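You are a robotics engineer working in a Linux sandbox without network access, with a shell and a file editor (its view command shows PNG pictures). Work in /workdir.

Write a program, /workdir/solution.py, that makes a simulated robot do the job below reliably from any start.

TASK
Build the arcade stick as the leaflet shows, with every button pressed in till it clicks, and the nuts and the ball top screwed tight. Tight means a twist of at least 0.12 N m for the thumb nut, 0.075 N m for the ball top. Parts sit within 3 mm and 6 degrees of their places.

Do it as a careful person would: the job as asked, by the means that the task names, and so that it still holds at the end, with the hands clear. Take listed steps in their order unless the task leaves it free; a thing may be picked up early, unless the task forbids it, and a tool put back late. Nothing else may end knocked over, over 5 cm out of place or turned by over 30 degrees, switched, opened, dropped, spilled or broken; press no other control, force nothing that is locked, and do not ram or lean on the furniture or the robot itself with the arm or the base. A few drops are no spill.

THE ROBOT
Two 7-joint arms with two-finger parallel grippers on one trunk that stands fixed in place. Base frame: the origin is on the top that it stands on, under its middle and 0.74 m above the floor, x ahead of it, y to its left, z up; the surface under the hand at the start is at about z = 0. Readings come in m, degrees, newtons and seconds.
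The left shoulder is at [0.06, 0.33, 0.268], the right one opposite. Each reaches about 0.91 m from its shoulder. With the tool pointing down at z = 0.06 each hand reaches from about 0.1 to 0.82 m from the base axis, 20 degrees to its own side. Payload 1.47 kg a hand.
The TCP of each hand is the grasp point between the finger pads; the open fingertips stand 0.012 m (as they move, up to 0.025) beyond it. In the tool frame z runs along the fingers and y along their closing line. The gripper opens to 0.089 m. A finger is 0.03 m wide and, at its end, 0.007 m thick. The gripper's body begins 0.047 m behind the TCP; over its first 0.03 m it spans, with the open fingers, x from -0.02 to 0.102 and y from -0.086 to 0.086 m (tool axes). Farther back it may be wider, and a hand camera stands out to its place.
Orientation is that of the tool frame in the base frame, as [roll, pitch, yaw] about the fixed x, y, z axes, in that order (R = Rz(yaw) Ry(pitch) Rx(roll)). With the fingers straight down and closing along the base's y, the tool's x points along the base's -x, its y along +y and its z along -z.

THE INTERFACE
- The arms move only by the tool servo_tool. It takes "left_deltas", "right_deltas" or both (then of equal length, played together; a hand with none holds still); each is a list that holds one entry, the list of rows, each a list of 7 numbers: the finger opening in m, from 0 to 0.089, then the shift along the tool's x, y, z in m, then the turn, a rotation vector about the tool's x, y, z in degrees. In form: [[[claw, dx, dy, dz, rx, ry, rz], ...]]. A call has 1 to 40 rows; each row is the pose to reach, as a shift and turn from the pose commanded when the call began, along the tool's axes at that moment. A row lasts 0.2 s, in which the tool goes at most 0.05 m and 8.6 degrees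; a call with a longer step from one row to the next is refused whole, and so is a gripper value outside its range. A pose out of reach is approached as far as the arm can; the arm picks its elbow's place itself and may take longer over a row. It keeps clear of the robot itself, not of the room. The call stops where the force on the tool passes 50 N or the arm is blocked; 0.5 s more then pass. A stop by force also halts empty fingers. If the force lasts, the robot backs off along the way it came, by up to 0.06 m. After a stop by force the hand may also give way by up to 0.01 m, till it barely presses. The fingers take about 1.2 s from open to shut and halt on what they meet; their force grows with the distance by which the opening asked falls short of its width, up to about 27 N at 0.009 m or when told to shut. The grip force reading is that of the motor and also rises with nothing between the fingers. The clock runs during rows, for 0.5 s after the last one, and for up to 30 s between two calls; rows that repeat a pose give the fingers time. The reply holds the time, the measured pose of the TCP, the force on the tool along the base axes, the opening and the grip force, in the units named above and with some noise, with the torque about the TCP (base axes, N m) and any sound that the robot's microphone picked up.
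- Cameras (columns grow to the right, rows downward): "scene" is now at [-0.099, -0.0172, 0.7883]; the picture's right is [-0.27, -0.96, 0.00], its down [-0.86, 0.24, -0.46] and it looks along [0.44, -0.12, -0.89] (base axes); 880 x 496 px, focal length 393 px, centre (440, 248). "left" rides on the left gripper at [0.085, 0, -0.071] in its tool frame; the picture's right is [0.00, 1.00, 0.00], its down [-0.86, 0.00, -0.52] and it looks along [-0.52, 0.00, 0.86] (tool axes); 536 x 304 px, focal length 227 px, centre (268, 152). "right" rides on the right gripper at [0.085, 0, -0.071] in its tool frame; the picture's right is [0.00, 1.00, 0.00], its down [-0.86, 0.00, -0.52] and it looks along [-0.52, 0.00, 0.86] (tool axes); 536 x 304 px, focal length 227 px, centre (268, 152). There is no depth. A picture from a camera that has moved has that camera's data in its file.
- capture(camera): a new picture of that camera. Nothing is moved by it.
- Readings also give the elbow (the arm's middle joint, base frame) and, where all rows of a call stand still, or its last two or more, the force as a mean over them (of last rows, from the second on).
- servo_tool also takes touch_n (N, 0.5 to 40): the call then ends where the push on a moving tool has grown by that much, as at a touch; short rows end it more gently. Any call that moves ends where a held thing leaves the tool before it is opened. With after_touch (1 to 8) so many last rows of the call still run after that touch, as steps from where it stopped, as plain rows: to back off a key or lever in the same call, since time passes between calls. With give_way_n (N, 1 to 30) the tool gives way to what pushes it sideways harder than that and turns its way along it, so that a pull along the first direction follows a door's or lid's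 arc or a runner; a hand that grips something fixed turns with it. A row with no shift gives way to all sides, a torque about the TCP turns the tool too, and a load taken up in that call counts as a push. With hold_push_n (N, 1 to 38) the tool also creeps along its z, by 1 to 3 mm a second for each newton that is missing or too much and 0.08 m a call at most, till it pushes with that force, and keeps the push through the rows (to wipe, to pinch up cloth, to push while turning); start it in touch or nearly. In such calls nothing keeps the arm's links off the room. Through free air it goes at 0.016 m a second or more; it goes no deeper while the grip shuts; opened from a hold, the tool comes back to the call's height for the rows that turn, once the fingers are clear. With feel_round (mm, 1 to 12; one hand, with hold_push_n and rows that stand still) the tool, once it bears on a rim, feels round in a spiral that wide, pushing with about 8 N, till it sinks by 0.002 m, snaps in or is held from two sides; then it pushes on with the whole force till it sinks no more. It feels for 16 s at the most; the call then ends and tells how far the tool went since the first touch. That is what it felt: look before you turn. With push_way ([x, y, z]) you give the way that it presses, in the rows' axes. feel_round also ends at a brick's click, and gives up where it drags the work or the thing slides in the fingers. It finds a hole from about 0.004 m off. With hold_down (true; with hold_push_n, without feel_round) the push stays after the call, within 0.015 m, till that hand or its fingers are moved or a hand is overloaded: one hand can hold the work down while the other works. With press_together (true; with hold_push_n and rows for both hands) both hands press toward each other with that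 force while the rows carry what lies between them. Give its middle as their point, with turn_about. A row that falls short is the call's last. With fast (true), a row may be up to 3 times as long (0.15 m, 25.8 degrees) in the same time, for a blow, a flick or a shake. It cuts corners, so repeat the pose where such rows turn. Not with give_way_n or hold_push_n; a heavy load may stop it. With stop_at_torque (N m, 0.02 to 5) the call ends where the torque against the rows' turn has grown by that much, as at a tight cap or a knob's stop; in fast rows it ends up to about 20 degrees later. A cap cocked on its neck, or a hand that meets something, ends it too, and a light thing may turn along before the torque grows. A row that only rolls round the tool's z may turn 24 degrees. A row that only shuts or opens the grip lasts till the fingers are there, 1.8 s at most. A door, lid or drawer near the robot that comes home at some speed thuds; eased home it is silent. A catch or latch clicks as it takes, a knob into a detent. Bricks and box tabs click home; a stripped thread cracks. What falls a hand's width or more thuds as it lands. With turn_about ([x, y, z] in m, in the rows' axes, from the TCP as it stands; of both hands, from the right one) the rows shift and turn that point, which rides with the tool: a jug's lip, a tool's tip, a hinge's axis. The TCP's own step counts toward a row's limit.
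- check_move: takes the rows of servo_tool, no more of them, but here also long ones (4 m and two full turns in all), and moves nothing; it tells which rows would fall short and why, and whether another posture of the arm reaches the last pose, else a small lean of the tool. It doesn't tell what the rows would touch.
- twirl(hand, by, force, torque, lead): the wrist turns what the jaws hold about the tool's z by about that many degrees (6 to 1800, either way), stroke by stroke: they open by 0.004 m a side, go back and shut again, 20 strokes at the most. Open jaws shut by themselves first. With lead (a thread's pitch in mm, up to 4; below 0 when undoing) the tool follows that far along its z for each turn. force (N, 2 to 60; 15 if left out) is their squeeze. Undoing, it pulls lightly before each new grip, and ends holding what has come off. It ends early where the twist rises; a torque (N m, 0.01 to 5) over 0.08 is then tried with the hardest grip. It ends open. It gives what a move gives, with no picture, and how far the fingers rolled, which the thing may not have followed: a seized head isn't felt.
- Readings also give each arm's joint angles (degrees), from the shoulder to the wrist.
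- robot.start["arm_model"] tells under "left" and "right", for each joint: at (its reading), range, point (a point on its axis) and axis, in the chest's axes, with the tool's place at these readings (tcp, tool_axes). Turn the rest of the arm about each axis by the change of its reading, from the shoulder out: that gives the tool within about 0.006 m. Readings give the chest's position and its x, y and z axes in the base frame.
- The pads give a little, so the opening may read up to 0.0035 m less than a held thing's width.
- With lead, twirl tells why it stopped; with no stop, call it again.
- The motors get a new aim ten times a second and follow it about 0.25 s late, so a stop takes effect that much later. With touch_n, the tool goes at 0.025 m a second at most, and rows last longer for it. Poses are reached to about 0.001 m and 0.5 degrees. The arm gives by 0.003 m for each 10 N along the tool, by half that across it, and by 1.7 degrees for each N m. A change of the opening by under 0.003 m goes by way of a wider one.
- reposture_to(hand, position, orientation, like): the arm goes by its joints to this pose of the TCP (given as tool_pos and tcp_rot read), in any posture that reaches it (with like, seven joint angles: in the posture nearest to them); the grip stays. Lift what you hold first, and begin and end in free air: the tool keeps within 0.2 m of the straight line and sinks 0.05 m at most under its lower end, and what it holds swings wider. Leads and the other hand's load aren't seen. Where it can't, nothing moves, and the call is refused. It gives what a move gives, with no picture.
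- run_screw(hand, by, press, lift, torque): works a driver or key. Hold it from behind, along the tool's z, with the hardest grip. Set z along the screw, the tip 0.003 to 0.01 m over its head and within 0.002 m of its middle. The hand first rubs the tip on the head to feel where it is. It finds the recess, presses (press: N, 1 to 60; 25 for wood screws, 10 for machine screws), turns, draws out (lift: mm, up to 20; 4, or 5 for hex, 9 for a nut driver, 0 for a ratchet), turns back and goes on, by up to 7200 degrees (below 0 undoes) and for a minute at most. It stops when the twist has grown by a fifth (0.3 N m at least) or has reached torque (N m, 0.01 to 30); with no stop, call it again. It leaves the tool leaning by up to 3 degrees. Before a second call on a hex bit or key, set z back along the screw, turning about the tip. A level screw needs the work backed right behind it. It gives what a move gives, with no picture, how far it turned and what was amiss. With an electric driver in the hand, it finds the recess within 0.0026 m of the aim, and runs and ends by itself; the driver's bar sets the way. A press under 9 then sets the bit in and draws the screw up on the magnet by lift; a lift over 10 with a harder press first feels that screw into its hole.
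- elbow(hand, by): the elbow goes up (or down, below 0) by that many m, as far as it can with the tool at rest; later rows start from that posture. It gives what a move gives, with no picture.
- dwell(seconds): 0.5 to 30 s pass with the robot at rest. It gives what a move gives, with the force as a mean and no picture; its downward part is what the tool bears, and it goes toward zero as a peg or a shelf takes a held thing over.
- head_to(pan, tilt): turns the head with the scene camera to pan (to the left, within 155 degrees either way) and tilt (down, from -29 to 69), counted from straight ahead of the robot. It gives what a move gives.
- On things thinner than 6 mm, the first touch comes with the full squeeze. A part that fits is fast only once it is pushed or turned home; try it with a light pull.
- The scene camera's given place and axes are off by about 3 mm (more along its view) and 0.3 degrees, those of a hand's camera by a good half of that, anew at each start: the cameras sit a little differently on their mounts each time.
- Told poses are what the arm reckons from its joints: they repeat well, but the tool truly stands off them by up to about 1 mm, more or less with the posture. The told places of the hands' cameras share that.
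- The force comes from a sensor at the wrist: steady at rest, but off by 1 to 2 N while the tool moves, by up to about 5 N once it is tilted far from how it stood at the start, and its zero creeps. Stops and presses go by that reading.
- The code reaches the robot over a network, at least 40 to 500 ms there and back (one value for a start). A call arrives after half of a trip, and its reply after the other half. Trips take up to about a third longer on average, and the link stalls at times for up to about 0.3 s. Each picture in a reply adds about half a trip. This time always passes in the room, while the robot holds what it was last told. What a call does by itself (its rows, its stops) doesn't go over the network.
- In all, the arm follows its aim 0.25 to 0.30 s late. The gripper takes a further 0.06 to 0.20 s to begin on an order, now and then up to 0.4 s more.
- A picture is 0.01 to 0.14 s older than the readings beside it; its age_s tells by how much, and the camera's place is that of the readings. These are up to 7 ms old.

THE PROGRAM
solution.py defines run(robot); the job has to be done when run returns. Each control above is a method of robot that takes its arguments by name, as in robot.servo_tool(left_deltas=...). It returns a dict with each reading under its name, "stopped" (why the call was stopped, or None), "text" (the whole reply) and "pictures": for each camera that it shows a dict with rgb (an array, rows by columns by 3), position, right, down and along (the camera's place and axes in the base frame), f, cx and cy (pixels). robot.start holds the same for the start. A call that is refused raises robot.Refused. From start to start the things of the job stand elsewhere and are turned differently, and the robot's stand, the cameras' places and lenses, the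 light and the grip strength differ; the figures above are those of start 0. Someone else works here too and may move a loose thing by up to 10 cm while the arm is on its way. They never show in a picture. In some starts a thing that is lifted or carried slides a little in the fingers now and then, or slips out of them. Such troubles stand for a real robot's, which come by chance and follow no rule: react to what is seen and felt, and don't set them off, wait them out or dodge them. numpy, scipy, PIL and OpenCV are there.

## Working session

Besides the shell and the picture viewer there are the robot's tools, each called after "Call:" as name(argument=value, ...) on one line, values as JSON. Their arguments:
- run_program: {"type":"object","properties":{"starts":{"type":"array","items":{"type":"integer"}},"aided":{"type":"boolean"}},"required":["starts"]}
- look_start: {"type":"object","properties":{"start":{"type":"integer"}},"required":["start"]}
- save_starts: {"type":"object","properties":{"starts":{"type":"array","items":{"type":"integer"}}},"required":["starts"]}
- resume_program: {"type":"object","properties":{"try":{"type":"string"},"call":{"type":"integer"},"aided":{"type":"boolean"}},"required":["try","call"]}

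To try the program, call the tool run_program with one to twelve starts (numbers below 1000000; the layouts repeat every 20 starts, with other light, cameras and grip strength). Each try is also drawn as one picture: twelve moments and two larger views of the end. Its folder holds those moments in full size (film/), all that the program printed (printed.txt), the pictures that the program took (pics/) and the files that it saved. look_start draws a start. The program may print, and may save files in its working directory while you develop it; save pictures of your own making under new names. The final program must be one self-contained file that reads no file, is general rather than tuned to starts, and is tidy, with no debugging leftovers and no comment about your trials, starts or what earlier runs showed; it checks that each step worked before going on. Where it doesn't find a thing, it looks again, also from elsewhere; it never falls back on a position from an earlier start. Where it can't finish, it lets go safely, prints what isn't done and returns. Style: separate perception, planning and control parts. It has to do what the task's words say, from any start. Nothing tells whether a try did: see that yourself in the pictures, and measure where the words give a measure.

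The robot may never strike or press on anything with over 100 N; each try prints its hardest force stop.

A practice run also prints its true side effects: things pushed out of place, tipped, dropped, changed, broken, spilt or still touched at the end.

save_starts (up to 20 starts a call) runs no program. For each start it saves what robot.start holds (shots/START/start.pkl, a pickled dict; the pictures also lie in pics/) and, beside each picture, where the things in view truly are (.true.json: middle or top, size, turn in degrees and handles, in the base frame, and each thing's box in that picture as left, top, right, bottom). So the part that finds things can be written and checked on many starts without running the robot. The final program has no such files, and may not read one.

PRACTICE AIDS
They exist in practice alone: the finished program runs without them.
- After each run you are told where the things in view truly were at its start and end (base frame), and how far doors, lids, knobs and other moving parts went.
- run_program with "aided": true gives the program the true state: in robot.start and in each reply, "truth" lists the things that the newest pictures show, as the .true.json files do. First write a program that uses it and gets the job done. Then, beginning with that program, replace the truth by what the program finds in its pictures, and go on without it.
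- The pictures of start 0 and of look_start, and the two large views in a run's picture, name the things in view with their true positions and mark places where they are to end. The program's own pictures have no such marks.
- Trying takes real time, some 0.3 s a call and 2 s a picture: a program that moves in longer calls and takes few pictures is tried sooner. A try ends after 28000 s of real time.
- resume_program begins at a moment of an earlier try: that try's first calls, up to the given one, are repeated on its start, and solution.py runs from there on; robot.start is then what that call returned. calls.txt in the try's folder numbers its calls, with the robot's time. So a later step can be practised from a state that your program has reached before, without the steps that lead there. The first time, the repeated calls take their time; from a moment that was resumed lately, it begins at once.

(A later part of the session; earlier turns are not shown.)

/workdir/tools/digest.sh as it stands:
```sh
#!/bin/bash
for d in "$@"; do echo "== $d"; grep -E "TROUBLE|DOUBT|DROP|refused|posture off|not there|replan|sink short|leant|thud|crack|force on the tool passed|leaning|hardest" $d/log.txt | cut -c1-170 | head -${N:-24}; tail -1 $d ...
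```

Call:
run_program(starts=[152,153,154,155,156,157,158,159,160,161,162,163])

```text
start 152: the program ran to its end; ended at 1139 s after 630 calls; force stops 0; side effects: none; picture: runs/052_start152/film.png
truly, at the start (base frame, m): encoder board middle [0.402, -0.185, 0.006], turned 96.0 degrees; lever unit middle [0.398, 0.014, 0.042], turned -87.0 degrees; control panel middle [0.211, 0.146, 0.014], turned -5.0 degrees; shaft sleeve middle [0.504, -0.179, 0.019], turned 38.0 degrees; dust washer middle [0.434, 0.145, 0.011], turned 118.0 degrees; thumb nut middle [0.378, -0.419, 0.008], turned -47.0 degrees; thumb nut middle [0.408, -0.082, 0.008], turned -101.0 degrees; thumb nut middle [0.227, 0.029, 0.008], turned -33.0 degrees; thumb nut middle [0.374, -0.277, 0.008], turned 98.0 degrees; orange button middle [0.469, -0.233, 0.014], turned -142.0 degrees; orange button middle [0.204, -0.333, 0.014], turned -75.0 degrees; orange button middle [0.447, -0.323, 0.014], turned -23.0 degrees; teal button middle [0.376, -0.472, 0.014], turned -156.0 degrees; teal button middle [0.135, -0.177, 0.014], turned 104.0 degrees; white button middle [0.361, -0.36, 0.014], turned -32.0 degrees; white button middle [0.493, -0.101, 0.014], turned -87.0 degrees
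truly, at the end (base frame, m): encoder board middle [0.294, -0.169, 0.019], turned -91.0 degrees; lever unit middle [0.259, -0.071, 0.05], turned -89.0 degrees; control panel middle [0.265, -0.129, 0.05], turned -90.0 degrees; shaft sleeve middle [0.259, -0.072, 0.061], turned -123.0 degrees; dust washer middle [0.258, -0.072, 0.052], turned 121.0 degrees; thumb nut middle [0.202, -0.031, 0.059], turned 140.0 degrees; thumb nut middle [0.327, -0.228, 0.059], turned 159.0 degrees; thumb nut middle [0.328, -0.032, 0.059], turned -125.0 degrees; thumb nut middle [0.201, -0.227, 0.059], turned 59.0 degrees; orange button middle [0.233, -0.206, 0.045], turned -145.0 degrees; orange button middle [0.237, -0.169, 0.045], turned -64.0 degrees; orange button middle [0.229, -0.13, 0.045], turned -85.0 degrees; teal button middle [0.267, -0.131, 0.045], turned -78.0 degrees; teal button middle [0.275, -0.169, 0.045], turned 119.0 degrees; teal button middle [0.271, -0.207, 0.045], turned -88.0 degrees; white button middle [0.315, -0.154, 0.045], turned -43.0 degrees
The arcade stick is built.

start 153: the program ran to its end; ended at 1446 s after 823 calls; force stops 0; side effects: none; picture: runs/052_start153/film.png
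truly, at the start (base frame, m): encoder board middle [0.419, -0.263, 0.006], turned -8.0 degrees; lever unit middle [0.472, -0.003, 0.042], turned 159.0 degrees; control panel middle [0.274, -0.036, 0.014], turned 1.0 degrees; shaft sleeve middle [0.479, -0.251, 0.019], turned 148.0 degrees; dust washer middle [0.492, -0.088, 0.011], turned 98.0 degrees; thumb nut middle [0.335, -0.142, 0.008], turned 6.0 degrees; thumb nut middle [0.49, -0.392, 0.008], turned -126.0 degrees; thumb nut middle [0.301, -0.617, 0.008], turned 18.0 degrees; thumb nut middle [0.421, -0.334, 0.008], turned -8.0 degrees; orange button middle [0.099, -0.442, 0.014], turned 164.0 degrees; orange button middle [0.382, -0.598, 0.014], turned -8.0 degrees; orange button middle [0.4, -0.519, 0.014], turned -13.0 degrees; teal button middle [0.503, -0.518, 0.014], turned 59.0 degrees; teal button middle [0.107, -0.506, 0.014], turned 119.0 degrees; teal button middle [0.221, -0.459, 0.014], turned 172.0 degrees; white button middle [0.232, -0.582, 0.014], turned -110.0 degrees
truly, at the end (base frame, m): encoder board middle [0.296, -0.32, 0.019], turned -90.0 degrees; lever unit middle [0.259, -0.222, 0.05], turned -179.0 degrees; control panel middle [0.265, -0.279, 0.05], turned -89.0 degrees; shaft sleeve middle [0.259, -0.222, 0.061], turned 134.0 degrees; dust washer middle [0.26, -0.222, 0.052], turned 83.0 degrees; thumb nut middle [0.33, -0.377, 0.059], turned -68.0 degrees; thumb nut middle [0.201, -0.182, 0.059], turned 176.0 degrees; thumb nut middle [0.204, -0.378, 0.059], turned -21.0 degrees; thumb nut middle [0.327, -0.181, 0.059], turned -144.0 degrees; orange button middle [0.23, -0.282, 0.045], turned -131.0 degrees; orange button middle [0.238, -0.32, 0.045], turned 174.0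 degrees; orange button middle [0.235, -0.358, 0.045], turned 150.0 degrees; teal button middle [0.268, -0.281, 0.045], turned 120.0 degrees; teal button middle [0.276, -0.319, 0.045], turned -92.0 degrees; teal button middle [0.273, -0.357, 0.045], turned -167.0 degrees; white button middle [0.316, -0.303, 0.045], turned -34.0 degrees
The arcade stick is built.

start 154: the program ran to its end; ended at 1404 s after 712 calls; force stops 0; side effects: none; picture: runs/052_start154/film.png
truly, at the start (base frame, m): encoder board middle [0.413, -0.067, 0.006], turned 71.0 degrees; lever unit middle [0.405, 0.028, 0.042], turned -70.0 degrees; control panel middle [0.247, 0.196, 0.014], turned 0.0 degrees; shaft sleeve middle [0.299, 0.078, 0.019], turned 169.0 degrees; dust washer middle [0.496, 0.118, 0.011], turned 99.0 degrees; thumb nut middle [0.285, -0.278, 0.008], turned 75.0 degrees; thumb nut middle [0.218, -0.435, 0.008], turned 92.0 degrees; thumb nut middle [0.271, -0.39, 0.008], turned -69.0 degrees; thumb nut middle [0.257, -0.222, 0.008], turned 45.0 degrees; orange button middle [0.511, -0.375, 0.014], turned 10.0 degrees; orange button middle [0.474, -0.207, 0.014], turned -105.0 degrees; teal button middle [0.373, -0.415, 0.014], turned 14.0 degrees; teal button middle [0.269, -0.324, 0.014], turned 8.0 degrees; teal button middle [0.153, -0.121, 0.014], turned 170.0 degrees; white button middle [0.425, -0.314, 0.014], turned 88.0 degrees; white button middle [0.478, -0.319, 0.014], turned -103.0 degrees
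truly, at the end (base frame, m): encoder board middle [0.296, -0.119, 0.019], turned -90.0 degrees; lever unit middle [0.259, -0.022, 0.05], turned -88.0 degrees; control panel middle [0.265, -0.079, 0.05], turned -90.0 degrees; shaft sleeve middle [0.259, -0.022, 0.061], turned 131.0 degrees; dust washer middle [0.259, -0.022, 0.052], turned 98.0 degrees; thumb nut middle [0.327, 0.018, 0.059], turned 16.0 degrees; thumb nut middle [0.328, -0.178, 0.059], turned 78.0 degrees; thumb nut middle [0.202, -0.178, 0.059], turned -52.0 degrees; thumb nut middle [0.201, 0.018, 0.059], turned 106.0 degrees; orange button middle [0.237, -0.12, 0.045], turned -169.0 degrees; orange button middle [0.229, -0.082, 0.045], turned -34.0 degrees; orange button middle [0.233, -0.158, 0.045], turned -179.0 degrees; teal button middle [0.271, -0.157, 0.045], turned 70.0 degrees; teal button middle [0.275, -0.119, 0.045], turned 130.0 degrees; teal button middle [0.267, -0.081, 0.045], turned 108.0 degrees; white button middle [0.315, -0.104, 0.045], turned 58.0 degrees
The arcade stick is built.

start 155: the program ran to its end; ended at 1623 s after 784 calls; force stops 0; side effects: none; picture: runs/052_start155/film.png
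truly, at the start (base frame, m): encoder board middle [0.419, -0.258, 0.006], turned 86.0 degrees; lever unit middle [0.474, -0.413, 0.042], turned -40.0 degrees; control panel middle [0.198, -0.164, 0.014], turned -6.0 degrees; shaft sleeve middle [0.155, -0.317, 0.019], turned 142.0 degrees; dust washer middle [0.365, -0.075, 0.011], turned 53.0 degrees; thumb nut middle [0.374, -0.346, 0.008], turned 63.0 degrees; thumb nut middle [0.432, -0.588, 0.008], turned -107.0 degrees; thumb nut middle [0.422, -0.637, 0.008], turned -21.0 degrees; thumb nut middle [0.496, -0.691, 0.008], turned -57.0 degrees; orange button middle [0.311, -0.588, 0.014], turned 167.0 degrees; orange button middle [0.396, -0.522, 0.014], turned 117.0 degrees; orange button middle [0.223, -0.728, 0.014], turned 57.0 degrees; teal button middle [0.329, -0.68, 0.014], turned 4.0 degrees; teal button middle [0.446, -0.75, 0.014], turned 39.0 degrees; teal button middle [0.485, -0.613, 0.014], turned 0.0 degrees; white button middle [0.023, -0.486, 0.014], turned 27.0 degrees
truly, at the end (base frame, m): encoder board middle [0.3, -0.39, 0.019], turned -100.0 degrees; lever unit middle [0.279, -0.287, 0.05], turned -9.0 degrees; control panel middle [0.276, -0.345, 0.05], turned -99.0 degrees; shaft sleeve middle [0.156, -0.3, 0.007], turned 179.0 degrees; dust washer middle [0.365, -0.075, 0.011], turned 53.0 degrees; thumb nut middle [0.199, -0.432, 0.059], turned 21.0 degrees; thumb nut middle [0.23, -0.239, 0.059], turned 155.0 degrees; thumb nut middle [0.323, -0.452, 0.059], turned -90.0 degrees; orange button middle [0.233, -0.417, 0.045], turned 161.0 degrees; orange button middle [0.242, -0.38, 0.045], turned 122.0 degrees; orange button middle [0.24, -0.341, 0.045], turned 11.0 degrees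; teal button middle [0.28, -0.386, 0.045], turned 84.0 degrees; teal button middle [0.278, -0.347, 0.045], turned 18.0 degrees; teal button middle [0.27, -0.423, 0.045], turned 28.0 degrees; white button middle [0.322, -0.377, 0.045], turned -134.0 degrees; white button middle [0.317, -0.41, 0.045], turned -48.0 degrees
Stopped because no shaft sleeve is to be seen within reach. Not done: shaft sleeve, dust washer, ball top.

start 156: the program ran to its end; ended at 1439 s after 807 calls; force stops 0; side effects: none; picture: runs/052_start156/film.png
truly, at the start (base frame, m): encoder board middle [0.417, -0.174, 0.006], turned -91.0 degrees; lever unit middle [0.492, -0.154, 0.042], turned -2.0 degrees; control panel middle [0.253, -0.026, 0.014], turned -14.0 degrees; shaft sleeve middle [0.201, -0.453, 0.019], turned -121.0 degrees; dust washer middle [0.444, -0.031, 0.011], turned 121.0 degrees; thumb nut middle [0.408, -0.434, 0.008], turned 15.0 degrees; thumb nut middle [0.426, -0.337, 0.008], turned 112.0 degrees; thumb nut middle [0.4, -0.259, 0.008], turned 109.0 degrees; thumb nut middle [0.314, -0.471, 0.008], turned -78.0 degrees; orange button middle [0.38, -0.532, 0.014], turned -171.0 degrees; orange button middle [0.14, -0.175, 0.014], turned -88.0 degrees; orange button middle [0.242, -0.622, 0.014], turned -141.0 degrees; teal button middle [0.328, -0.662, 0.014], turned 23.0 degrees; teal button middle [0.432, -0.629, 0.014], turned -94.0 degrees; teal button middle [0.473, -0.572, 0.014], turned -86.0 degrees; white button middle [0.158, -0.514, 0.014], turned -27.0 degrees
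truly, at the end (base frame, m): encoder board middle [0.293, -0.319, 0.019], turned -90.0 degrees; lever unit middle [0.257, -0.222, 0.05], turned 1.0 degrees; control panel middle [0.263, -0.279, 0.05], turned -90.0 degrees; shaft sleeve middle [0.257, -0.222, 0.061], turned -166.0 degrees; dust washer middle [0.257, -0.221, 0.052], turned 90.0 degrees; thumb nut middle [0.2, -0.378, 0.059], turned -49.0 degrees; thumb nut middle [0.326, -0.378, 0.059], turned 51.0 degrees; thumb nut middle [0.2, -0.182, 0.059], turned 71.0 degrees; thumb nut middle [0.326, -0.182, 0.059], turned 169.0 degrees; orange button middle [0.231, -0.357, 0.045], turned 116.0 degrees; orange button middle [0.235, -0.319, 0.045], turned -73.0 degrees; orange button middle [0.227, -0.281, 0.045], turned 156.0 degrees; teal button middle [0.273, -0.319, 0.045], turned 53.0 degrees; teal button middle [0.269, -0.357, 0.045], turned -50.0 degrees; teal button middle [0.265, -0.281, 0.045], turned -25.0 degrees; white button middle [0.313, -0.304, 0.045], turned -11.0 degrees
The arcade stick is built.

start 157: the program ran to its end; ended at 1317 s after 641 calls; force stops 0; side effects: none; picture: runs/052_start157/film.png
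truly, at the start (base frame, m): encoder board middle [0.5, -0.068, 0.006], turned -98.0 degrees; lever unit middle [0.421, -0.123, 0.042], turned -87.0 degrees; control panel middle [0.2, 0.097, 0.014], turned -7.0 degrees; shaft sleeve middle [0.494, -0.279, 0.019], turned -22.0 degrees; dust washer middle [0.372, 0.058, 0.011], turned 122.0 degrees; thumb nut middle [0.395, 0.142, 0.008], turned -140.0 degrees; thumb nut middle [0.499, -0.21, 0.008], turned 125.0 degrees; thumb nut middle [0.356, -0.393, 0.008], turned 99.0 degrees; thumb nut middle [0.413, -0.431, 0.008], turned -43.0 degrees; orange button middle [0.094, -0.178, 0.014], turned -153.0 degrees; orange button middle [0.426, -0.351, 0.014], turned 106.0 degrees; orange button middle [0.188, -0.353, 0.014], turned 141.0 degrees; teal button middle [0.491, -0.401, 0.014], turned 31.0 degrees; teal button middle [0.311, -0.444, 0.014], turned 28.0 degrees; teal button middle [0.331, -0.532, 0.014], turned -96.0 degrees; white button middle [0.247, -0.389, 0.014], turned 126.0 degrees
truly, at the end (base frame, m): encoder board middle [0.294, -0.219, 0.019], turned -90.0 degrees; lever unit middle [0.258, -0.122, 0.05], turned -88.0 degrees; control panel middle [0.264, -0.179, 0.05], turned -90.0 degrees; shaft sleeve middle [0.258, -0.122, 0.061], turned 176.0 degrees; dust washer middle [0.258, -0.122, 0.052], turned 107.0 degrees; thumb nut middle [0.327, -0.082, 0.059], turned 148.0 degrees; thumb nut middle [0.201, -0.278, 0.059], turned 57.0 degrees; thumb nut middle [0.201, -0.082, 0.059], turned 150.0 degrees; thumb nut middle [0.327, -0.278, 0.059], turned -113.0 degrees; orange button middle [0.232, -0.258, 0.045], turned 132.0 degrees; orange button middle [0.228, -0.182, 0.045], turned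 59.0 degrees; orange button middle [0.236, -0.22, 0.045], turned 170.0 degrees; teal button middle [0.27, -0.257, 0.045], turned 79.0 degrees; teal button middle [0.266, -0.181, 0.045], turned 71.0 degrees; teal button middle [0.274, -0.219, 0.045], turned -36.0 degrees; white button middle [0.314, -0.204, 0.045], turned -154.0 degrees
The arcade stick is built.

start 158: the program ran to its end; ended at 1326 s after 744 calls; force stops 0; side effects: none; picture: runs/052_start158/film.png
truly, at the start (base frame, m): encoder board middle [0.419, -0.245, 0.006], turned 76.0 degrees; lever unit middle [0.443, -0.155, 0.042], turned -72.0 degrees; control panel middle [0.232, -0.064, 0.014], turned 5.0 degrees; shaft sleeve middle [0.321, -0.525, 0.019], turned 0.0 degrees; dust washer middle [0.442, -0.027, 0.011], turned 63.0 degrees; thumb nut middle [0.131, -0.189, 0.008], turned 8.0 degrees; thumb nut middle [0.417, -0.424, 0.008], turned 67.0 degrees; thumb nut middle [0.491, -0.356, 0.008], turned 144.0 degrees; thumb nut middle [0.106, -0.516, 0.008], turned 171.0 degrees; orange button middle [0.391, -0.352, 0.014], turned 153.0 degrees; orange button middle [0.187, -0.569, 0.014], turned 142.0 degrees; orange button middle [0.402, -0.575, 0.014], turned 9.0 degrees; teal button middle [0.04, -0.639, 0.014], turned 159.0 degrees; teal button middle [0.22, -0.455, 0.014], turned 179.0 degrees; teal button middle [0.25, -0.529, 0.014], turned 159.0 degrees; white button middle [0.365, -0.473, 0.014], turned -147.0 degrees
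truly, at the end (base frame, m): encoder board middle [0.293, -0.322, 0.019], turned -89.0 degrees; lever unit middle [0.257, -0.224, 0.05], turned -89.0 degrees; control panel middle [0.263, -0.282, 0.05], turned -89.0 degrees; shaft sleeve middle [0.257, -0.224, 0.061], turned -141.0 degrees; dust washer middle [0.258, -0.224, 0.052], turned 47.0 degrees; thumb nut middle [0.327, -0.38, 0.059], turned 15.0 degrees; thumb nut middle [0.201, -0.381, 0.059], turned 16.0 degrees; thumb nut middle [0.326, -0.184, 0.059], turned -3.0 degrees; thumb nut middle [0.2, -0.185, 0.059], turned -125.0 degrees; orange button middle [0.232, -0.36, 0.045], turned 61.0 degrees; orange button middle [0.235, -0.322, 0.045], turned 125.0 degrees; orange button middle [0.227, -0.284, 0.045], turned -48.0 degrees; teal button middle [0.273, -0.322, 0.045], turned -123.0 degrees; teal button middle [0.27, -0.36, 0.045], turned -146.0 degrees; teal button middle [0.265, -0.284, 0.045], turned -128.0 degrees; white button middle [0.313, -0.339, 0.045], turned -116.0 degrees
The arcade stick is built.

start 159: the program ran to its end; ended at 1462 s after 744 calls; force stops 0; side effects: none; picture: runs/052_start159/film.png
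truly, at the start (base frame, m): encoder board middle [0.408, -0.062, 0.006], turned -75.0 degrees; lever unit middle [0.439, 0.048, 0.042], turned -158.0 degrees; control panel middle [0.231, 0.168, 0.014], turned -27.0 degrees; shaft sleeve middle [0.367, 0.015, 0.019], turned 13.0 degrees; dust washer middle [0.527, 0.083, 0.011], turned 105.0 degrees; thumb nut middle [0.416, -0.446, 0.008], turned -42.0 degrees; thumb nut middle [0.417, -0.175, 0.008], turned -85.0 degrees; thumb nut middle [0.3, -0.338, 0.008], turned -58.0 degrees; thumb nut middle [0.319, -0.222, 0.008], turned 158.0 degrees; orange button middle [0.021, -0.168, 0.014], turned -110.0 degrees; orange button middle [0.103, -0.069, 0.014], turned 55.0 degrees; teal button middle [0.269, -0.425, 0.014], turned -138.0 degrees; teal button middle [0.35, -0.282, 0.014], turned -153.0 degrees; white button middle [0.486, -0.271, 0.014], turned 158.0 degrees; white button middle [0.493, -0.09, 0.014], turned -56.0 degrees; white button middle [0.141, -0.284, 0.014], turned -73.0 degrees
truly, at the end (base frame, m): encoder board middle [0.294, -0.12, 0.019], turned -91.0 degrees; lever unit middle [0.259, -0.022, 0.05], turned -179.0 degrees; control panel middle [0.266, -0.08, 0.05], turned -90.0 degrees; shaft sleeve middle [0.258, -0.022, 0.061], turned 29.0 degrees; dust washer middle [0.258, -0.022, 0.052], turned 165.0 degrees; thumb nut middle [0.202, -0.178, 0.059], turned -33.0 degrees; thumb nut middle [0.328, 0.018, 0.059], turned -150.0 degrees; thumb nut middle [0.328, -0.178, 0.059], turned -110.0 degrees; thumb nut middle [0.202, 0.018, 0.059], turned -103.0 degrees; orange button middle [0.234, -0.158, 0.045], turned -78.0 degrees; orange button middle [0.238, -0.12, 0.045], turned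 -140.0 degrees; orange button middle [0.23, -0.082, 0.045], turned 71.0 degrees; teal button middle [0.268, -0.082, 0.045], turned -64.0 degrees; teal button middle [0.272, -0.158, 0.045], turned -143.0 degrees; teal button middle [0.276, -0.12, 0.045], turned -124.0 degrees; white button middle [0.316, -0.105, 0.045], turned 118.0 degrees
The arcade stick is built.

start 160: the program ran to its end; ended at 1243 s after 675 calls; force stops 0; side effects: none; picture: runs/052_start160/film.png
truly, at the start (base frame, m): encoder board middle [0.477, 0.232, 0.006], turned 29.0 degrees; lever unit middle [0.443, -0.051, 0.042], turned 17.0 degrees; control panel middle [0.283, 0.132, 0.014], turned 3.0 degrees; shaft sleeve middle [0.459, 0.006, 0.019], turned 106.0 degrees; dust washer middle [0.46, 0.071, 0.011], turned 83.0 degrees; thumb nut middle [0.379, -0.039, 0.008], turned -54.0 degrees; thumb nut middle [0.072, -0.153, 0.008], turned 117.0 degrees; thumb nut middle [0.458, -0.175, 0.008], turned -7.0 degrees; thumb nut middle [0.447, -0.38, 0.008], turned 82.0 degrees; orange button middle [0.405, -0.195, 0.014], turned -50.0 degrees; orange button middle [0.339, -0.371, 0.014], turned 128.0 degrees; teal button middle [0.317, -0.244, 0.014], turned -13.0 degrees; teal button middle [0.117, -0.216, 0.014], turned -159.0 degrees; teal button middle [0.218, -0.304, 0.014], turned 118.0 degrees; white button middle [0.149, -0.055, 0.014], turned 134.0 degrees; white button middle [0.259, -0.235, 0.014], turned -132.0 degrees
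truly, at the end (base frame, m): encoder board middle [0.294, -0.119, 0.019], turned -90.0 degrees; lever unit middle [0.258, -0.021, 0.05], turned 1.0 degrees; control panel middle [0.265, -0.078, 0.05], turned -90.0 degrees; shaft sleeve middle [0.258, -0.021, 0.061], turned -71.0 degrees; dust washer middle [0.257, -0.021, 0.052], turned 67.0 degrees; thumb nut middle [0.201, 0.019, 0.059], turned -62.0 degrees; thumb nut middle [0.201, -0.177, 0.059], turned 135.0 degrees; thumb nut middle [0.327, -0.178, 0.059], turned 41.0 degrees; thumb nut middle [0.327, 0.018, 0.059], turned 39.0 degrees; orange button middle [0.229, -0.08, 0.045], turned 146.0 degrees; orange button middle [0.233, -0.156, 0.045], turned -52.0 degrees; orange button middle [0.237, -0.118, 0.045], turned -176.0 degrees; teal button middle [0.271, -0.157, 0.045], turned 4.0 degrees; teal button middle [0.275, -0.119, 0.045], turned -159.0 degrees; teal button middle [0.267, -0.08, 0.045], turned 44.0 degrees; white button middle [0.315, -0.071, 0.045], turned -56.0 degrees
The arcade stick is built.

start 161: the program ran to its end; ended at 1290 s after 693 calls; force stops 0; side effects: none; picture: runs/052_start161/film.png
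truly, at the start (base frame, m): encoder board middle [0.432, -0.2, 0.006], turned 61.0 degrees; lever unit middle [0.427, 0.138, 0.042], turned -168.0 degrees; control panel middle [0.196, 0.063, 0.014], turned -19.0 degrees; shaft sleeve middle [0.471, -0.406, 0.019], turned -159.0 degrees; dust washer middle [0.396, 0.055, 0.011], turned 78.0 degrees; thumb nut middle [0.124, -0.189, 0.008], turned 146.0 degrees; thumb nut middle [0.457, -0.346, 0.008], turned -113.0 degrees; thumb nut middle [0.475, -0.095, 0.008], turned -113.0 degrees; thumb nut middle [0.411, -0.439, 0.008], turned -129.0 degrees; orange button middle [0.26, -0.4, 0.014], turned 76.0 degrees; orange button middle [0.451, -0.522, 0.014], turned 123.0 degrees; teal button middle [0.324, -0.525, 0.014], turned 25.0 degrees; teal button middle [0.322, -0.428, 0.014], turned -156.0 degrees; white button middle [0.414, -0.035, 0.014], turned -7.0 degrees; ball top middle [0.393, -0.3, 0.016], turned -176.0 degrees; washer stand middle [0.396, 0.055, 0.008], turned 78.0 degrees
truly, at the end (base frame, m): encoder board middle [0.295, -0.219, 0.019], turned -90.0 degrees; lever unit middle [0.258, -0.122, 0.05], turned -178.0 degrees; control panel middle [0.264, -0.18, 0.05], turned -89.0 degrees; shaft sleeve middle [0.258, -0.122, 0.061], turned 54.0 degrees; dust washer middle [0.258, -0.121, 0.052], turned 81.0 degrees; thumb nut middle [0.327, -0.082, 0.059], turned 96.0 degrees; thumb nut middle [0.201, -0.082, 0.059], turned -61.0 degrees; thumb nut middle [0.202, -0.278, 0.059], turned -161.0 degrees; thumb nut middle [0.328, -0.278, 0.059], turned -120.0 degrees; orange button middle [0.233, -0.259, 0.045], turned 124.0 degrees; orange button middle [0.236, -0.221, 0.045], turned -12.0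 degrees; orange button middle [0.228, -0.183, 0.045], turned 77.0 degrees; teal button middle [0.271, -0.258, 0.045], turned 57.0 degrees; teal button middle [0.274, -0.22, 0.045], turned -78.0 degrees; teal button middle [0.266, -0.182, 0.045], turned 4.0 degrees; white button middle [0.314, -0.172, 0.045], turned -28.0 degrees
The arcade stick is built.

start 162: the program ran to its end; ended at 1122 s after 649 calls; force stops 0; side effects: none; picture: runs/052_start162/film.png
truly, at the start (base frame, m): encoder board middle [0.478, -0.355, 0.006], turned 58.0 degrees; lever unit middle [0.419, -0.246, 0.042], turned -180.0 degrees; control panel middle [0.224, -0.145, 0.014], turned 2.0 degrees; shaft sleeve middle [0.502, -0.681, 0.019], turned -95.0 degrees; dust washer middle [0.399, -0.172, 0.011], turned 83.0 degrees; thumb nut middle [0.422, -0.488, 0.008], turned -49.0 degrees; thumb nut middle [0.409, -0.576, 0.008], turned -176.0 degrees; thumb nut middle [0.409, -0.725, 0.008], turned 112.0 degrees; thumb nut middle [0.463, -0.46, 0.008], turned 11.0 degrees; orange button middle [0.323, -0.719, 0.014], turned 92.0 degrees; orange button middle [0.291, -0.628, 0.014], turned -143.0 degrees; orange button middle [0.202, -0.723, 0.014], turned 25.0 degrees; teal button middle [0.201, -0.642, 0.014], turned -86.0 degrees; teal button middle [0.007, -0.629, 0.014], turned -70.0 degrees; teal button middle [0.124, -0.677, 0.014], turned 138.0 degrees; white button middle [0.155, -0.272, 0.014], turned 99.0 degrees
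truly, at the end (base frame, m): encoder board middle [0.295, -0.419, 0.019], turned -91.0 degrees; lever unit middle [0.259, -0.321, 0.05], turned -179.0 degrees; control panel middle [0.266, -0.379, 0.05], turned -90.0 degrees; shaft sleeve middle [0.259, -0.321, 0.061], turned 118.0 degrees; dust washer middle [0.26, -0.321, 0.052], turned 69.0 degrees; thumb nut middle [0.329, -0.282, 0.059], turned -100.0 degrees; thumb nut middle [0.202, -0.477, 0.059], turned 118.0 degrees; thumb nut middle [0.203, -0.281, 0.059], turned 9.0 degrees; thumb nut middle [0.328, -0.478, 0.059], turned -113.0 degrees; orange button middle [0.233, -0.457, 0.045], turned 94.0 degrees; orange button middle [0.23, -0.381, 0.045], turned 131.0 degrees; orange button middle [0.237, -0.419, 0.045], turned -5.0 degrees; teal button middle [0.271, -0.457, 0.045], turned -10.0 degrees; teal button middle [0.275, -0.419, 0.045], turned 4.0 degrees; teal button middle [0.268, -0.381, 0.045], turned -102.0 degrees; white button middle [0.315, -0.438, 0.045], turned 142.0 degrees
The arcade stick is built.

start 163: the program ran to its end; ended at 1120 s after 620 calls; force stops 0; side effects: none; picture: runs/052_start163/film.png
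truly, at the start (base frame, m): encoder board middle [0.476, -0.484, 0.006], turned 146.0 degrees; lever unit middle [0.393, -0.189, 0.042], turned 95.0 degrees; control panel middle [0.196, -0.105, 0.014], turned -26.0 degrees; shaft sleeve middle [0.232, -0.704, 0.019], turned -100.0 degrees; dust washer middle [0.475, -0.206, 0.011], turned 125.0 degrees; thumb nut middle [0.326, -0.601, 0.008], turned -17.0 degrees; thumb nut middle [0.406, -0.413, 0.008], turned -163.0 degrees; thumb nut middle [0.384, -0.465, 0.008], turned 54.0 degrees; thumb nut middle [0.016, -0.507, 0.008], turned -133.0 degrees; orange button middle [0.285, -0.546, 0.014], turned -106.0 degrees; orange button middle [0.099, -0.468, 0.014], turned 179.0 degrees; orange button middle [0.379, -0.705, 0.014], turned -37.0 degrees; teal button middle [0.495, -0.598, 0.014], turned -172.0 degrees; teal button middle [0.268, -0.609, 0.014], turned -132.0 degrees; teal button middle [0.212, -0.749, 0.014], turned 90.0 degrees; white button middle [0.042, -0.711, 0.014], turned -85.0 degrees
truly, at the end (base frame, m): lever unit middle [0.258, -0.322, 0.05], turned 92.0 degrees; control panel middle [0.264, -0.38, 0.05], turned -89.0 degrees; shaft sleeve middle [0.258, -0.322, 0.061], turned 158.0 degrees; dust washer middle [0.258, -0.322, 0.052], turned 113.0 degrees; thumb nut middle [0.201, -0.282, 0.059], turned -113.0 degrees; thumb nut middle [0.202, -0.478, 0.059], turned 161.0 degrees; thumb nut middle [0.327, -0.281, 0.059], turned -110.0 degrees; thumb nut middle [0.328, -0.477, 0.059], turned -69.0 degrees; orange button middle [0.233, -0.458, 0.045], turned -78.0 degrees; orange button middle [0.237, -0.42, 0.045], turned -42.0 degrees; orange button middle [0.228, -0.382, 0.045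], turned -115.0 degrees; teal button middle [0.275, -0.42, 0.045], turned -155.0 degrees; teal button middle [0.266, -0.382, 0.045], turned -85.0 degrees; teal button middle [0.271, -0.458, 0.045], turned 136.0 degrees; white button middle [0.315, -0.437, 0.045], turned -23.0 degrees; white button middle [0.314, -0.404, 0.045], turned 27.0 degrees
The arcade stick is built.
```

```bash
cd /workdir && cp -r src backup/src_1455 && tools/digest.sh runs/052* | cut -c1-220 | head -120
```

```text
== runs/052_start152
   posture off [ 16.6   0.7  18.9 134.8  -0.2  44.5 -69.4] [ 31.   1.   4. 135.  -0.  44. -69.]
 approach teal button [ 375.6  -472.32    0.  ] leaning 20 3.1 0.0328 0.014 0.0 None
 approach teal button [ 134.71 -177.48    0.  ] leaning 20 2.1 0.0328 0.014 0.0 None
 approach teal button [ 216.07 -486.91    0.  ] leaning 20 3.3 0.0328 0.014 0.0 None
 approach orange button [ 203.75 -332.82    0.  ] leaning 30 2.7 0.0328 0.014 0.0 None
 approach white button [ 138.92 -489.36    0.  ] leaning 36 4.3 0.0268 0.014 0.0 None
The arcade stick is built.
== runs/052_start153
 approach teal button [ 106.98 -506.83    0.  ] leaning 20 3.0 0.0328 0.014 0.0 None
 approach orange button [  99.22 -442.32    0.  ] leaning 30 3.7 0.0328 0.014 0.0 None
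     # 397 reposture_to 765.2 ['heard: thud', 'stopped (right hand): the held thing left the tool'] [ 1.7 -0.3  0.4]
   posture off [-29.7  -2.7  -4.6 135.4 -10.   76.3 -14.4] [-32.  -3.  -2. 136. -10.  76. -14.]
TROUBLE the orange button slipped out of the fingers 398
 approach orange button [  93.54 -408.17   28.72] leaning 48 40.3 0.0328 0.014 0.0 None
TROUBLE the orange button slipped out of the fingers 425
 approach orange button [ 189.87 -555.17   28.97] leaning 36 28.2 0.0328 0.014 0.0 None
   refused [  55.   29. -151.  161.   48.   72.   37.] [ 57.  22. -46. 126. -35.  69. 136.]
 approach orange button [ 453.94 -407.57   14.83] leaning 30 5.8 0.0328 0.014 0.0 None
 approach orange button [ 457.1  -330.08   13.7 ] leaning 30 5.7 0.0328 0.014 0.0 None
   refused [  93.   16. -115.  144.  -55.   10.  116.] [ 104.   22. -125.  147.  -90.  -12.  120.]
   refused [ 56.  -4. -85. 144. -55.  21. 101.] [  75.    8. -104.  146.  -90.   -5.   96.]
TROUBLE the shaft sleeve does not go in 730
The arcade stick is built.
== runs/052_start154
 approach thumb nut [ 217.97 -434.9     0.  ] leaning 30 3.9 0.0195 0.014 0.0 None
   refused [ 146.   42. -127.  151.  -63.   -3.   11.] [ 148.   40. -127.  150. -106.  -32.   51.]
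 approach teal button [ 154.7  -120.54    0.  ] leaning 20 3.9 0.0328 0.014 0.0 None
 approach teal button [ 270.11 -323.17    0.  ] leaning 20 2.2 0.0328 0.014 0.0 None
 approach orange button [  44.36 -140.18    0.  ] leaning 30 7.7 0.0328 0.014 0.0 None
 approach white button [  98.8  -110.29    0.  ] leaning 35 6.6 0.0268 0.014 0.0 None
TROUBLE the shaft sleeve does not go in 607
The arcade stick is built.
== runs/052_start155
   refused [-142.   22.  120.  143.    9.   61. -120.] [ -80.  -15.   51.  122.   24.   84. -128.]
   refused [ 29. -19. -24. 145.  74.  -8. -73.] [ 53. -30. -29. 151. 115. -34. -81.]
 approach teal button [ 445.21 -749.32    0.  ] leaning 30 5.9 0.0328 0.014 0.0 None
 approach orange button [ 222.71 -727.25    0.  ] leaning 20 2.9 0.0328 0.014 0.0 None
   refused [ -6. -36. -20. 158.  72.  -8. -96.] [  22.  -39.  -31.  155.  112.  -35. -116.]
   refused [  73.   14.  -96.  128.   11.   63. -113.] [  40.  -27.  -64.  148.   -9.   71. -101.]
 approach white button [  22.99 -486.04    0.  ] leaning 20 4.0 0.0268 0.014 0.0 None
 approach shaft sleeve [ 154.76 -316.52    0.  ] leaning 55 10.4 0.004 0.0 0.0 [0.   0.07 0.  ]
   posture off [ 22.7 -33.4 -10.1 166.1 -13.5  53.4 100.1] [ 30. -22. -10. 153.  -7.  59.  67.]
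TROUBLE the arm was stopped: stopped (right hand): the held thing left the tool; the commanded pose is now the measured one 571
 approach shaft sleeve [ 155.25 -318.34    7.35] leaning 55 18.7 0.004 0.0 0.0 [0.04 0.06 0.  ]
   sink short [ 7.34  8.59 18.02]
TROUBLE no shaft sleeve is to be seen within reach 631
TROUBLE no shaft sleeve is to be seen within reach 668
TROUBLE no shaft sleeve is to be seen within reach 705
TROUBLE no shaft sleeve is to be seen within reach 742
TROUBLE no shaft sleeve is to be seen within reach 779
Stopped because no shaft sleeve is to be seen within reach. Not done: shaft sleeve, dust washer, ball top.
== runs/052_start156
TROUBLE the lever unit slipped out of the fingers 45
     # 68 reposture_to 127.5 ['heard: thud', 'stopped (right hand): the held thing left the tool'] [-0.3 -0.2 -0.4]
   posture off [  9.6 -49.5  17.4 162.2  14.   66.  -75.6] [ 10. -53.  18. 165.  15.  68. -75.]
TROUBLE the lever unit slipped out of the fingers 69
TROUBLE the lever unit slipped out of the fingers 124
 approach encoder board [ 400.5  -176.78    0.  ] leaning 20 3.5 0.04 0.014 0.0 None
   posture off [ 35.3  -3.4 -10.9 140.1  -0.9  43.3 107.8] [ 48.  -4. -24. 140.  -2.  43. 109.]
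 approach teal button [ 327.12 -662.09    0.  ] leaning 30 5.4 0.0328 0.014 0.0 None
 approach teal button [ 430.32 -628.41    0.  ] leaning 20 2.9 0.0328 0.014 0.0 None
   posture off [-27.4   2.9  -0.6 129.9   0.3  47.  -73.1] [-43.   3.  15. 130.  -1.  47. -72.]
 approach orange button [ 241.18 -621.75    0.  ] leaning 20 3.3 0.0328 0.014 0.0 None
   refused [ 23. -37. -28. 158.  67.  -7. -77.] [ 53. -39. -34. 156. 111. -35. -91.]
 approach orange button [ 140.31 -175.66    0.  ] leaning 20 5.1 0.0328 0.014 0.0 None
   refused [  62.  -37.  -21.  158.   74.   -7. -104.] [  67.  -40.  -32.  156.  112.  -35. -124.]
   refused [  64.   -6.  -73.  148.   92.   -4. -138.] [  63.  -25.  -60.  151.  120.  -34. -139.]
   refused [ 101.   30. -112.  144.   35.   54. -140.] [  66.   -9.  -68.  128.   -0.   58. -141.]
   refused [  84.   12.  -90.  136.   19.   56. -142.] [  66.   -9.  -68.  128.   -0.   58. -141.]
 approach white button [  58.19 -634.46    0.  ] leaning 20 3.5 0.0268 0.014 0.0 None
 approach shaft sleeve [ 199.52 -453.37    0.  ] leaning 20 2.4 0.0136 0.014 0.0 None
The arcade stick is built.
== runs/052_start157
   posture off [ 17.    2.  -18.5 139.6 -53.2   5.5 -22.1] [ 36.   2. -37. 140. -51.   5. -24.]
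 approach teal button [ 330.89 -533.28    0.  ] leaning 30 3.3 0.0328 0.014 0.0 None
 approach orange button [ 187.18 -353.94    0.  ] leaning 30 2.8 0.0328 0.014 0.0 None
 approach orange button [  94.7 -179.9    0. ] leaning 20 2.6 0.0328 0.014 0.0 None
   refused [ 48. -20.   0. 145.  75.  -8. -68.] [ 65. -27. -20. 147. 117. -33. -95.]
   refused [ 132.   38. -116.  148.   40.   58. -120.] [ 102.    7.  -85.  131.   24.   68. -133.]
 approach white button [ 246.82 -391.12    0.  ] leaning 20 2.9 0.0268 0.014 0.0 None
The arcade stick is built.
== runs/052_start158
 approach thumb nut [ 132.33 -188.05    0.  ] leaning 20 2.4 0.0195 0.014 0.0 None
   refused [ 54.  12. -82. 150. -68.  -8.   1.] [  72.   23. -108.  152. -102.  -34.   38.]
 approach thumb nut [ 106.28 -517.73    0.  ] leaning 20 4.7 0.0195 0.014 0.0 None
 approach teal button [  41.21 -638.4     0.  ] leaning 20 3.8 0.0328 0.014 0.0 None
   refused [ 16. -22. -14. 145.  73.  -8. -89.] [ 51. -32. -29. 149. 112. -36. -97.]
 approach white button [ 428.2  -631.25    0.  ] leaning 20 4.7 0.0268 0.014 0.0 None
 approach white button [ 255.6  -628.92    0.  ] leaning 30 4.5 0.0268 0.014 0.0 None
     # 549 reposture_to 991.2 ['heard: thud', 'stopped (right hand): the held thing left the tool'] [0.5 0.  1.1]
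   posture off [ 132.8   44.7 -145.5  159.9   26.3   62.   -94.5] [ 151.   49. -147.  161.   27.   66. -123.]
TROUBLE the white button slipped out of the fingers 550
 approach white button [ 297.74 -478.86   10.82] leaning 0 17.8 0.029 0.014 0.0 None
 approach white button [ 393.63 -405.34   10.91] leaning 30 5.3 0.0268 0.014 0.0 None
The arcade stick is built.
== runs/052_start159
 approach thumb nut [ 415.95 -446.22    0.  ] leaning 30 3.2 0.0195 0.014 0.0 None
   refused [-23. -25.  40. 148. -64.  -8.  20.] [ -28.  -32.   48.  148. -106.  -35.   55.]
 approach teal button [ 269.59 -424.55    0.  ] leaning 20 2.6 0.0328 0.014 0.0 None
 approach teal button [  84.16 -411.87    0.  ] leaning 55 13.1 0.004 0.0 0.0 [0.07 0.   0.  ]
 approach teal button [  83.16 -410.71    0.  ] leaning 55 14.2 0.004 0.0 0.0 [0.07 0.   0.  ]
 approach teal button [ 148.53 -408.33    0.  ] leaning 36 10.9 0.0328 0.014 0.0 None
 approach orange button [ 197.22 -337.14    0.  ] leaning 30 3.6 0.0328 0.014 0.0 None
 approach orange button [104.34 -71.41   0.  ] leaning 35 5.9 0.0328 0.014 0.0 None
 approach orange button [  23.98 -168.04    0.  ] leaning 36 3.4 0.0328 0.014 0.0 None
 approach white button [ 140.29 -282.96    0.  ] leaning 30 10.9 0.0268 0.008 0.0 None
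 approach ball top [ 241.93 -240.22    0.  ] leaning 20 4.5 0.0347 0.014 0.0 None
The arcade stick is built.
== runs/052_start160
 approach encoder board [476.64 233.04   0.  ] leaning 30 5.1 0.04 0.014 0.0 None
 approach thumb nut [  73.39 -152.04    0.  ] leaning 20 3.6 0.0195 0.008 0.0 None
   refused [-21. -23.  49. 146. -65.  -9.  30.] [ -27.  -31.   52.  147. -106.  -35.   60.]
 approach teal button [ 218.74 -303.93    0.  ] leaning 20 2.3 0.0328 0.014 0.0 None
 approach teal button [ 117.79 -215.83    0.  ] leaning 36 3.7 0.0328 0.014 0.0 None
 approach orange button [ 283.46 -448.86    0.  ] leaning 30 3.6 0.0328 0.014 0.0 None
The arcade stick is built.
== runs/052_start161
 approach thumb nut [ 124.46 -187.59    0.  ] leaning 20 3.1 0.0195 0.014 0.0 None
   refused [ 114.   10. -116.  141.   13.   45.   17.] [ 88.  -3. -69. 137.   7.  51.  23.]
```

View /workdir/runs/052_start155/film.png

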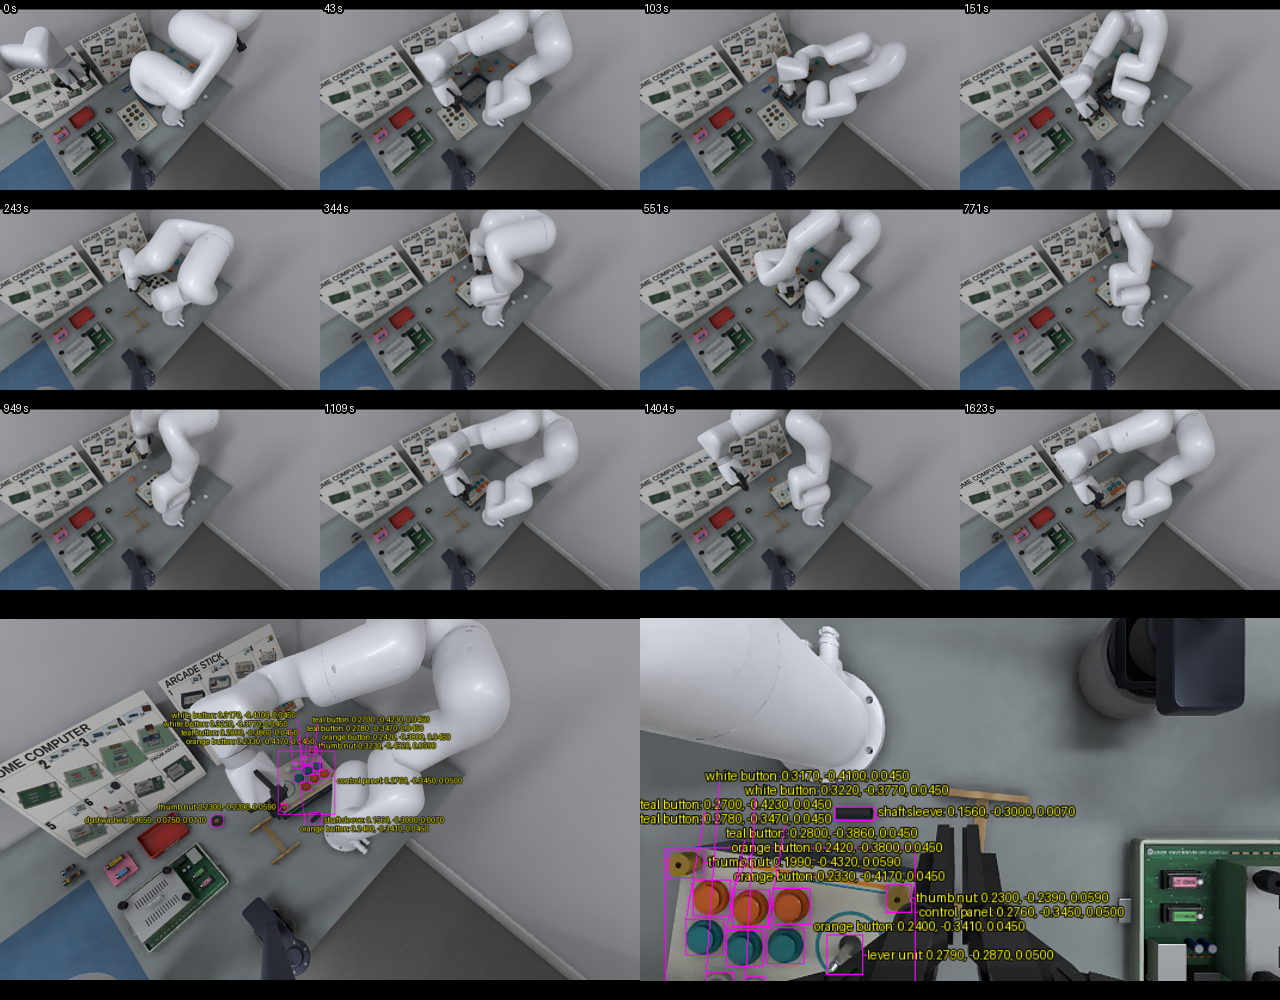

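```bash
cd /workdir && grep -n "shaft sleeve" runs/047_start135/log.txt | head; grep -n "shaft sleeve" runs/039_start95/log.txt | head -5; grep -n "sleeve" runs/052_start155/log.txt | head -30; head -30 runs/052_start155/log.txt | cut -c1-200
```

```text
19:   shaft sleeve 1 [(155, -317, np.float64(1.22))]
326:STEP shaft sleeve [-58  -6] 555 937.4
327: approach shaft sleeve [ 154.9  -317.38    0.  ] leaning 20 19.2 0.0136 0.008 0.0 None
334: approach shaft sleeve [ 199.59 -104.41   -0.  ]  0 0.7 0.0136 0.014 0.0 None
338: hover shaft sleeve 7.9 0.0
347:   sits shaft sleeve [-0.04  0.85] 0.54 1.0 colour 0.65
348:   sits shaft sleeve [-0.04  0.85] 0.54 1.0 colour 0.65
19:   shaft sleeve 1 [(155, -317, np.float64(1.18))]
364:STEP shaft sleeve [-58  -6] 611 1199.1
365: approach shaft sleeve [ 155.12 -317.76    0.  ] leaning 20 15.2 0.0136 0.008
372: approach shaft sleeve [ 199.41 -104.93   -0.  ]  0 0.7 0.0136 0.014
376: hover shaft sleeve 8.1 0.0
20:   shaft sleeve 1 [(155, -317, np.float64(1.22))]
322:STEP shaft sleeve [-58  -6] 547 1079.3
323: no grasp shaft sleeve [ 154.76 -316.52    0.  ]
324: approach shaft sleeve [ 154.76 -316.52    0.  ] leaning 55 10.4 0.004 0.0 0.0 [0.   0.07 0.  ]
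328:SEEK shaft sleeve [ 153.04 -245.62] 554
330:   strays shaft sleeve [(157, -284, 4, 47, 0.97, 1.0), (157, -284, 5, 46, 0.97, 1.0), (156, -306, 0, 0, 0.7, 1.0), (156, -286, 0, 0, 0.61, 1.0)]
334:   identify shaft sleeve [ 155.25 -318.34    7.35] axis [ 0.02  1.   -0.  ] 90.1 0.92 1.0
336: no grasp shaft sleeve [ 155.25 -318.34    7.35]
340: no grasp shaft sleeve [ 155.25 -318.34    7.35]
341: approach shaft sleeve [ 155.25 -318.34    7.35] leaning 55 18.7 0.004 0.0 0.0 [0.04 0.06 0.  ]
347:SEEK shaft sleeve [ 162.94 -308.92] 578
349:   strays shaft sleeve [(157, -281, 8, 90, 0.92, 1.0), (157, -289, 0, 0, 0.61, 1.0), (157, -312, 0, 0, 0.59, 1.0), (288, -284, 58, 46, 0.52, 1.0)]
353:   identify shaft sleeve [ 155.47 -318.33    7.7 ] axis [0.02 1.   0.  ] 89.8 0.94 0.82
355: no grasp shaft sleeve [ 155.47 -318.33    7.7 ]
356: no grasp shaft sleeve [ 155.47 -318.33    7.7 ]
369:TROUBLE no shaft sleeve is to be seen within reach 631
370: no grasp shaft sleeve [ 155.47 -318.33    7.7 ]
371: no grasp shaft sleeve [ 155.47 -318.33    7.7 ]
384:TROUBLE no shaft sleeve is to be seen within reach 668
385: no grasp shaft sleeve [ 155.47 -318.33    7.7 ]
386: no grasp shaft sleeve [ 155.47 -318.33    7.7 ]
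399:TROUBLE no shaft sleeve is to be seen within reach 705
400: no grasp shaft sleeve [ 155.47 -318.33    7.7 ]
401: no grasp shaft sleeve [ 155.47 -318.33    7.7 ]
414:TROUBLE no shaft sleeve is to be seen within reach 742
415: no grasp shaft sleeve [ 155.47 -318.33    7.7 ]
416: no grasp shaft sleeve [ 155.47 -318.33    7.7 ]
429:TROUBLE no shaft sleeve is to be seen within reach 779
  picture 5 9.9 [ 365.9 -299.8  345.6] [-93. -42.  68. 102.  22. 122. 148.]
  picture 9 16.6 [ 363.8 -176.7  185. ] [-115.   46.  149.  165.  -62.   46.   78.]
  picture 12 21.3 [ 431.  -393.9  185.1] [-120.  -13.  116.  117.   -6.   83.  146.]
  picture 15 26.7 [ 436.1 -646.9  185.2] [-33.  28.   1.  87. -16.  93. 151.]
  picture 18 30.8 [ 175.7 -646.8  185.1] [-33.  -9. -20. 135. -28.  76. 140.]
  picture 21 35.0 [ 175.9 -412.1  185.3] [-46. -45.  25. 158.   1.  90. 148.]
  picture 24 44.1 [ 176.3 -177.5  185.5] [  43.  -33.  -10.  154.   12.   84. -148.]
  picture 28 52.7 [ 224.5 -198.5  141.3] [  61.  -57.  -24.  171.  -22.   65. -143.]
  picture 31 56.7 [ 224.1 -198.3  141.3] [ 38. -53.   1. 172.   1.  61. -52.]
  picture 34 60.9 [ 224.3 -197.8  141.9] [ 15. -57.  26. 171.  24.  65.  39.]
panel seems at [ 197.73 -164.      9.9 ]
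calibration [ 0.77  0.92 -1.77  0.06 -0.03 -0.03  0.04] [ 197.74 -164.     12.  ] -5.52624698769947 0.9263729573190792 0.9008333333333334
room -0.7940215022391724 [[-0.16550000000001908, 0.23549999999997273, 0.5350000000000004], [-0.6330000000000091, -0.18700000000001826, 0.5375000000000005]] case [ 265.08 -379.27    0.  ] -89.772879585
   lever unit 1 [(474, -412, np.float64(0.94))]
   encoder board 1 [(419, -257, np.float64(1.11))]
   thumb nut 4 [(422, -636, np.float64(1.09)), (432, -587, np.float64(1.09)), (374, -345, np.float64(1.0)), (496, -690, np.float64(1.0))]
   teal button 3 [(446, -748, np.float64(1.1)), (485, -612, np.float64(1.18)), (329, -680, np.float64(0.94))]
   orange button 3 [(396, -521, np.float64(0.96)), (223, -727, np.float64(1.09)), (310, -587, np.float64(1.01))]
   white button 3 [(383, -443, np.float64(1.02)), (-8, -575, np.float64(0.88)), (23, -486, np.float64(0.89))]
   shaft sleeve 1 [(155, -317, np.float64(1.22))]
   dust washer 1 [(364, -74, np.float64(0.89))]
   ball top 1 [(444, -332, np.float64(0.95))]
STEP lever unit [-58  -6] 35 63.7
 approach lever unit [ 473.71 -411.74    0.  ]  0 1.9 0.052 0.014 0.0 None
  picture 39 80.9 [ 473.5 -411.6  142. ] [-13.  -2.   2. 135.  -0.  47. -61.]
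   seen [ 473.39 -412.44    0.  ] 0.8 1.05 
   grip 0.0521 [0.31 0.24 0.63]
 hover lever unit 6.9 0.0
  picture 46 94.6 [ 258.9 -320.4  177.6] [ 47. -73. -36. 166. -35.  85. -52.]
      held0 [-0.27 -0.58  0.  ] 0.73 slid [-0.26 -0.44  0.16] 0.72
```

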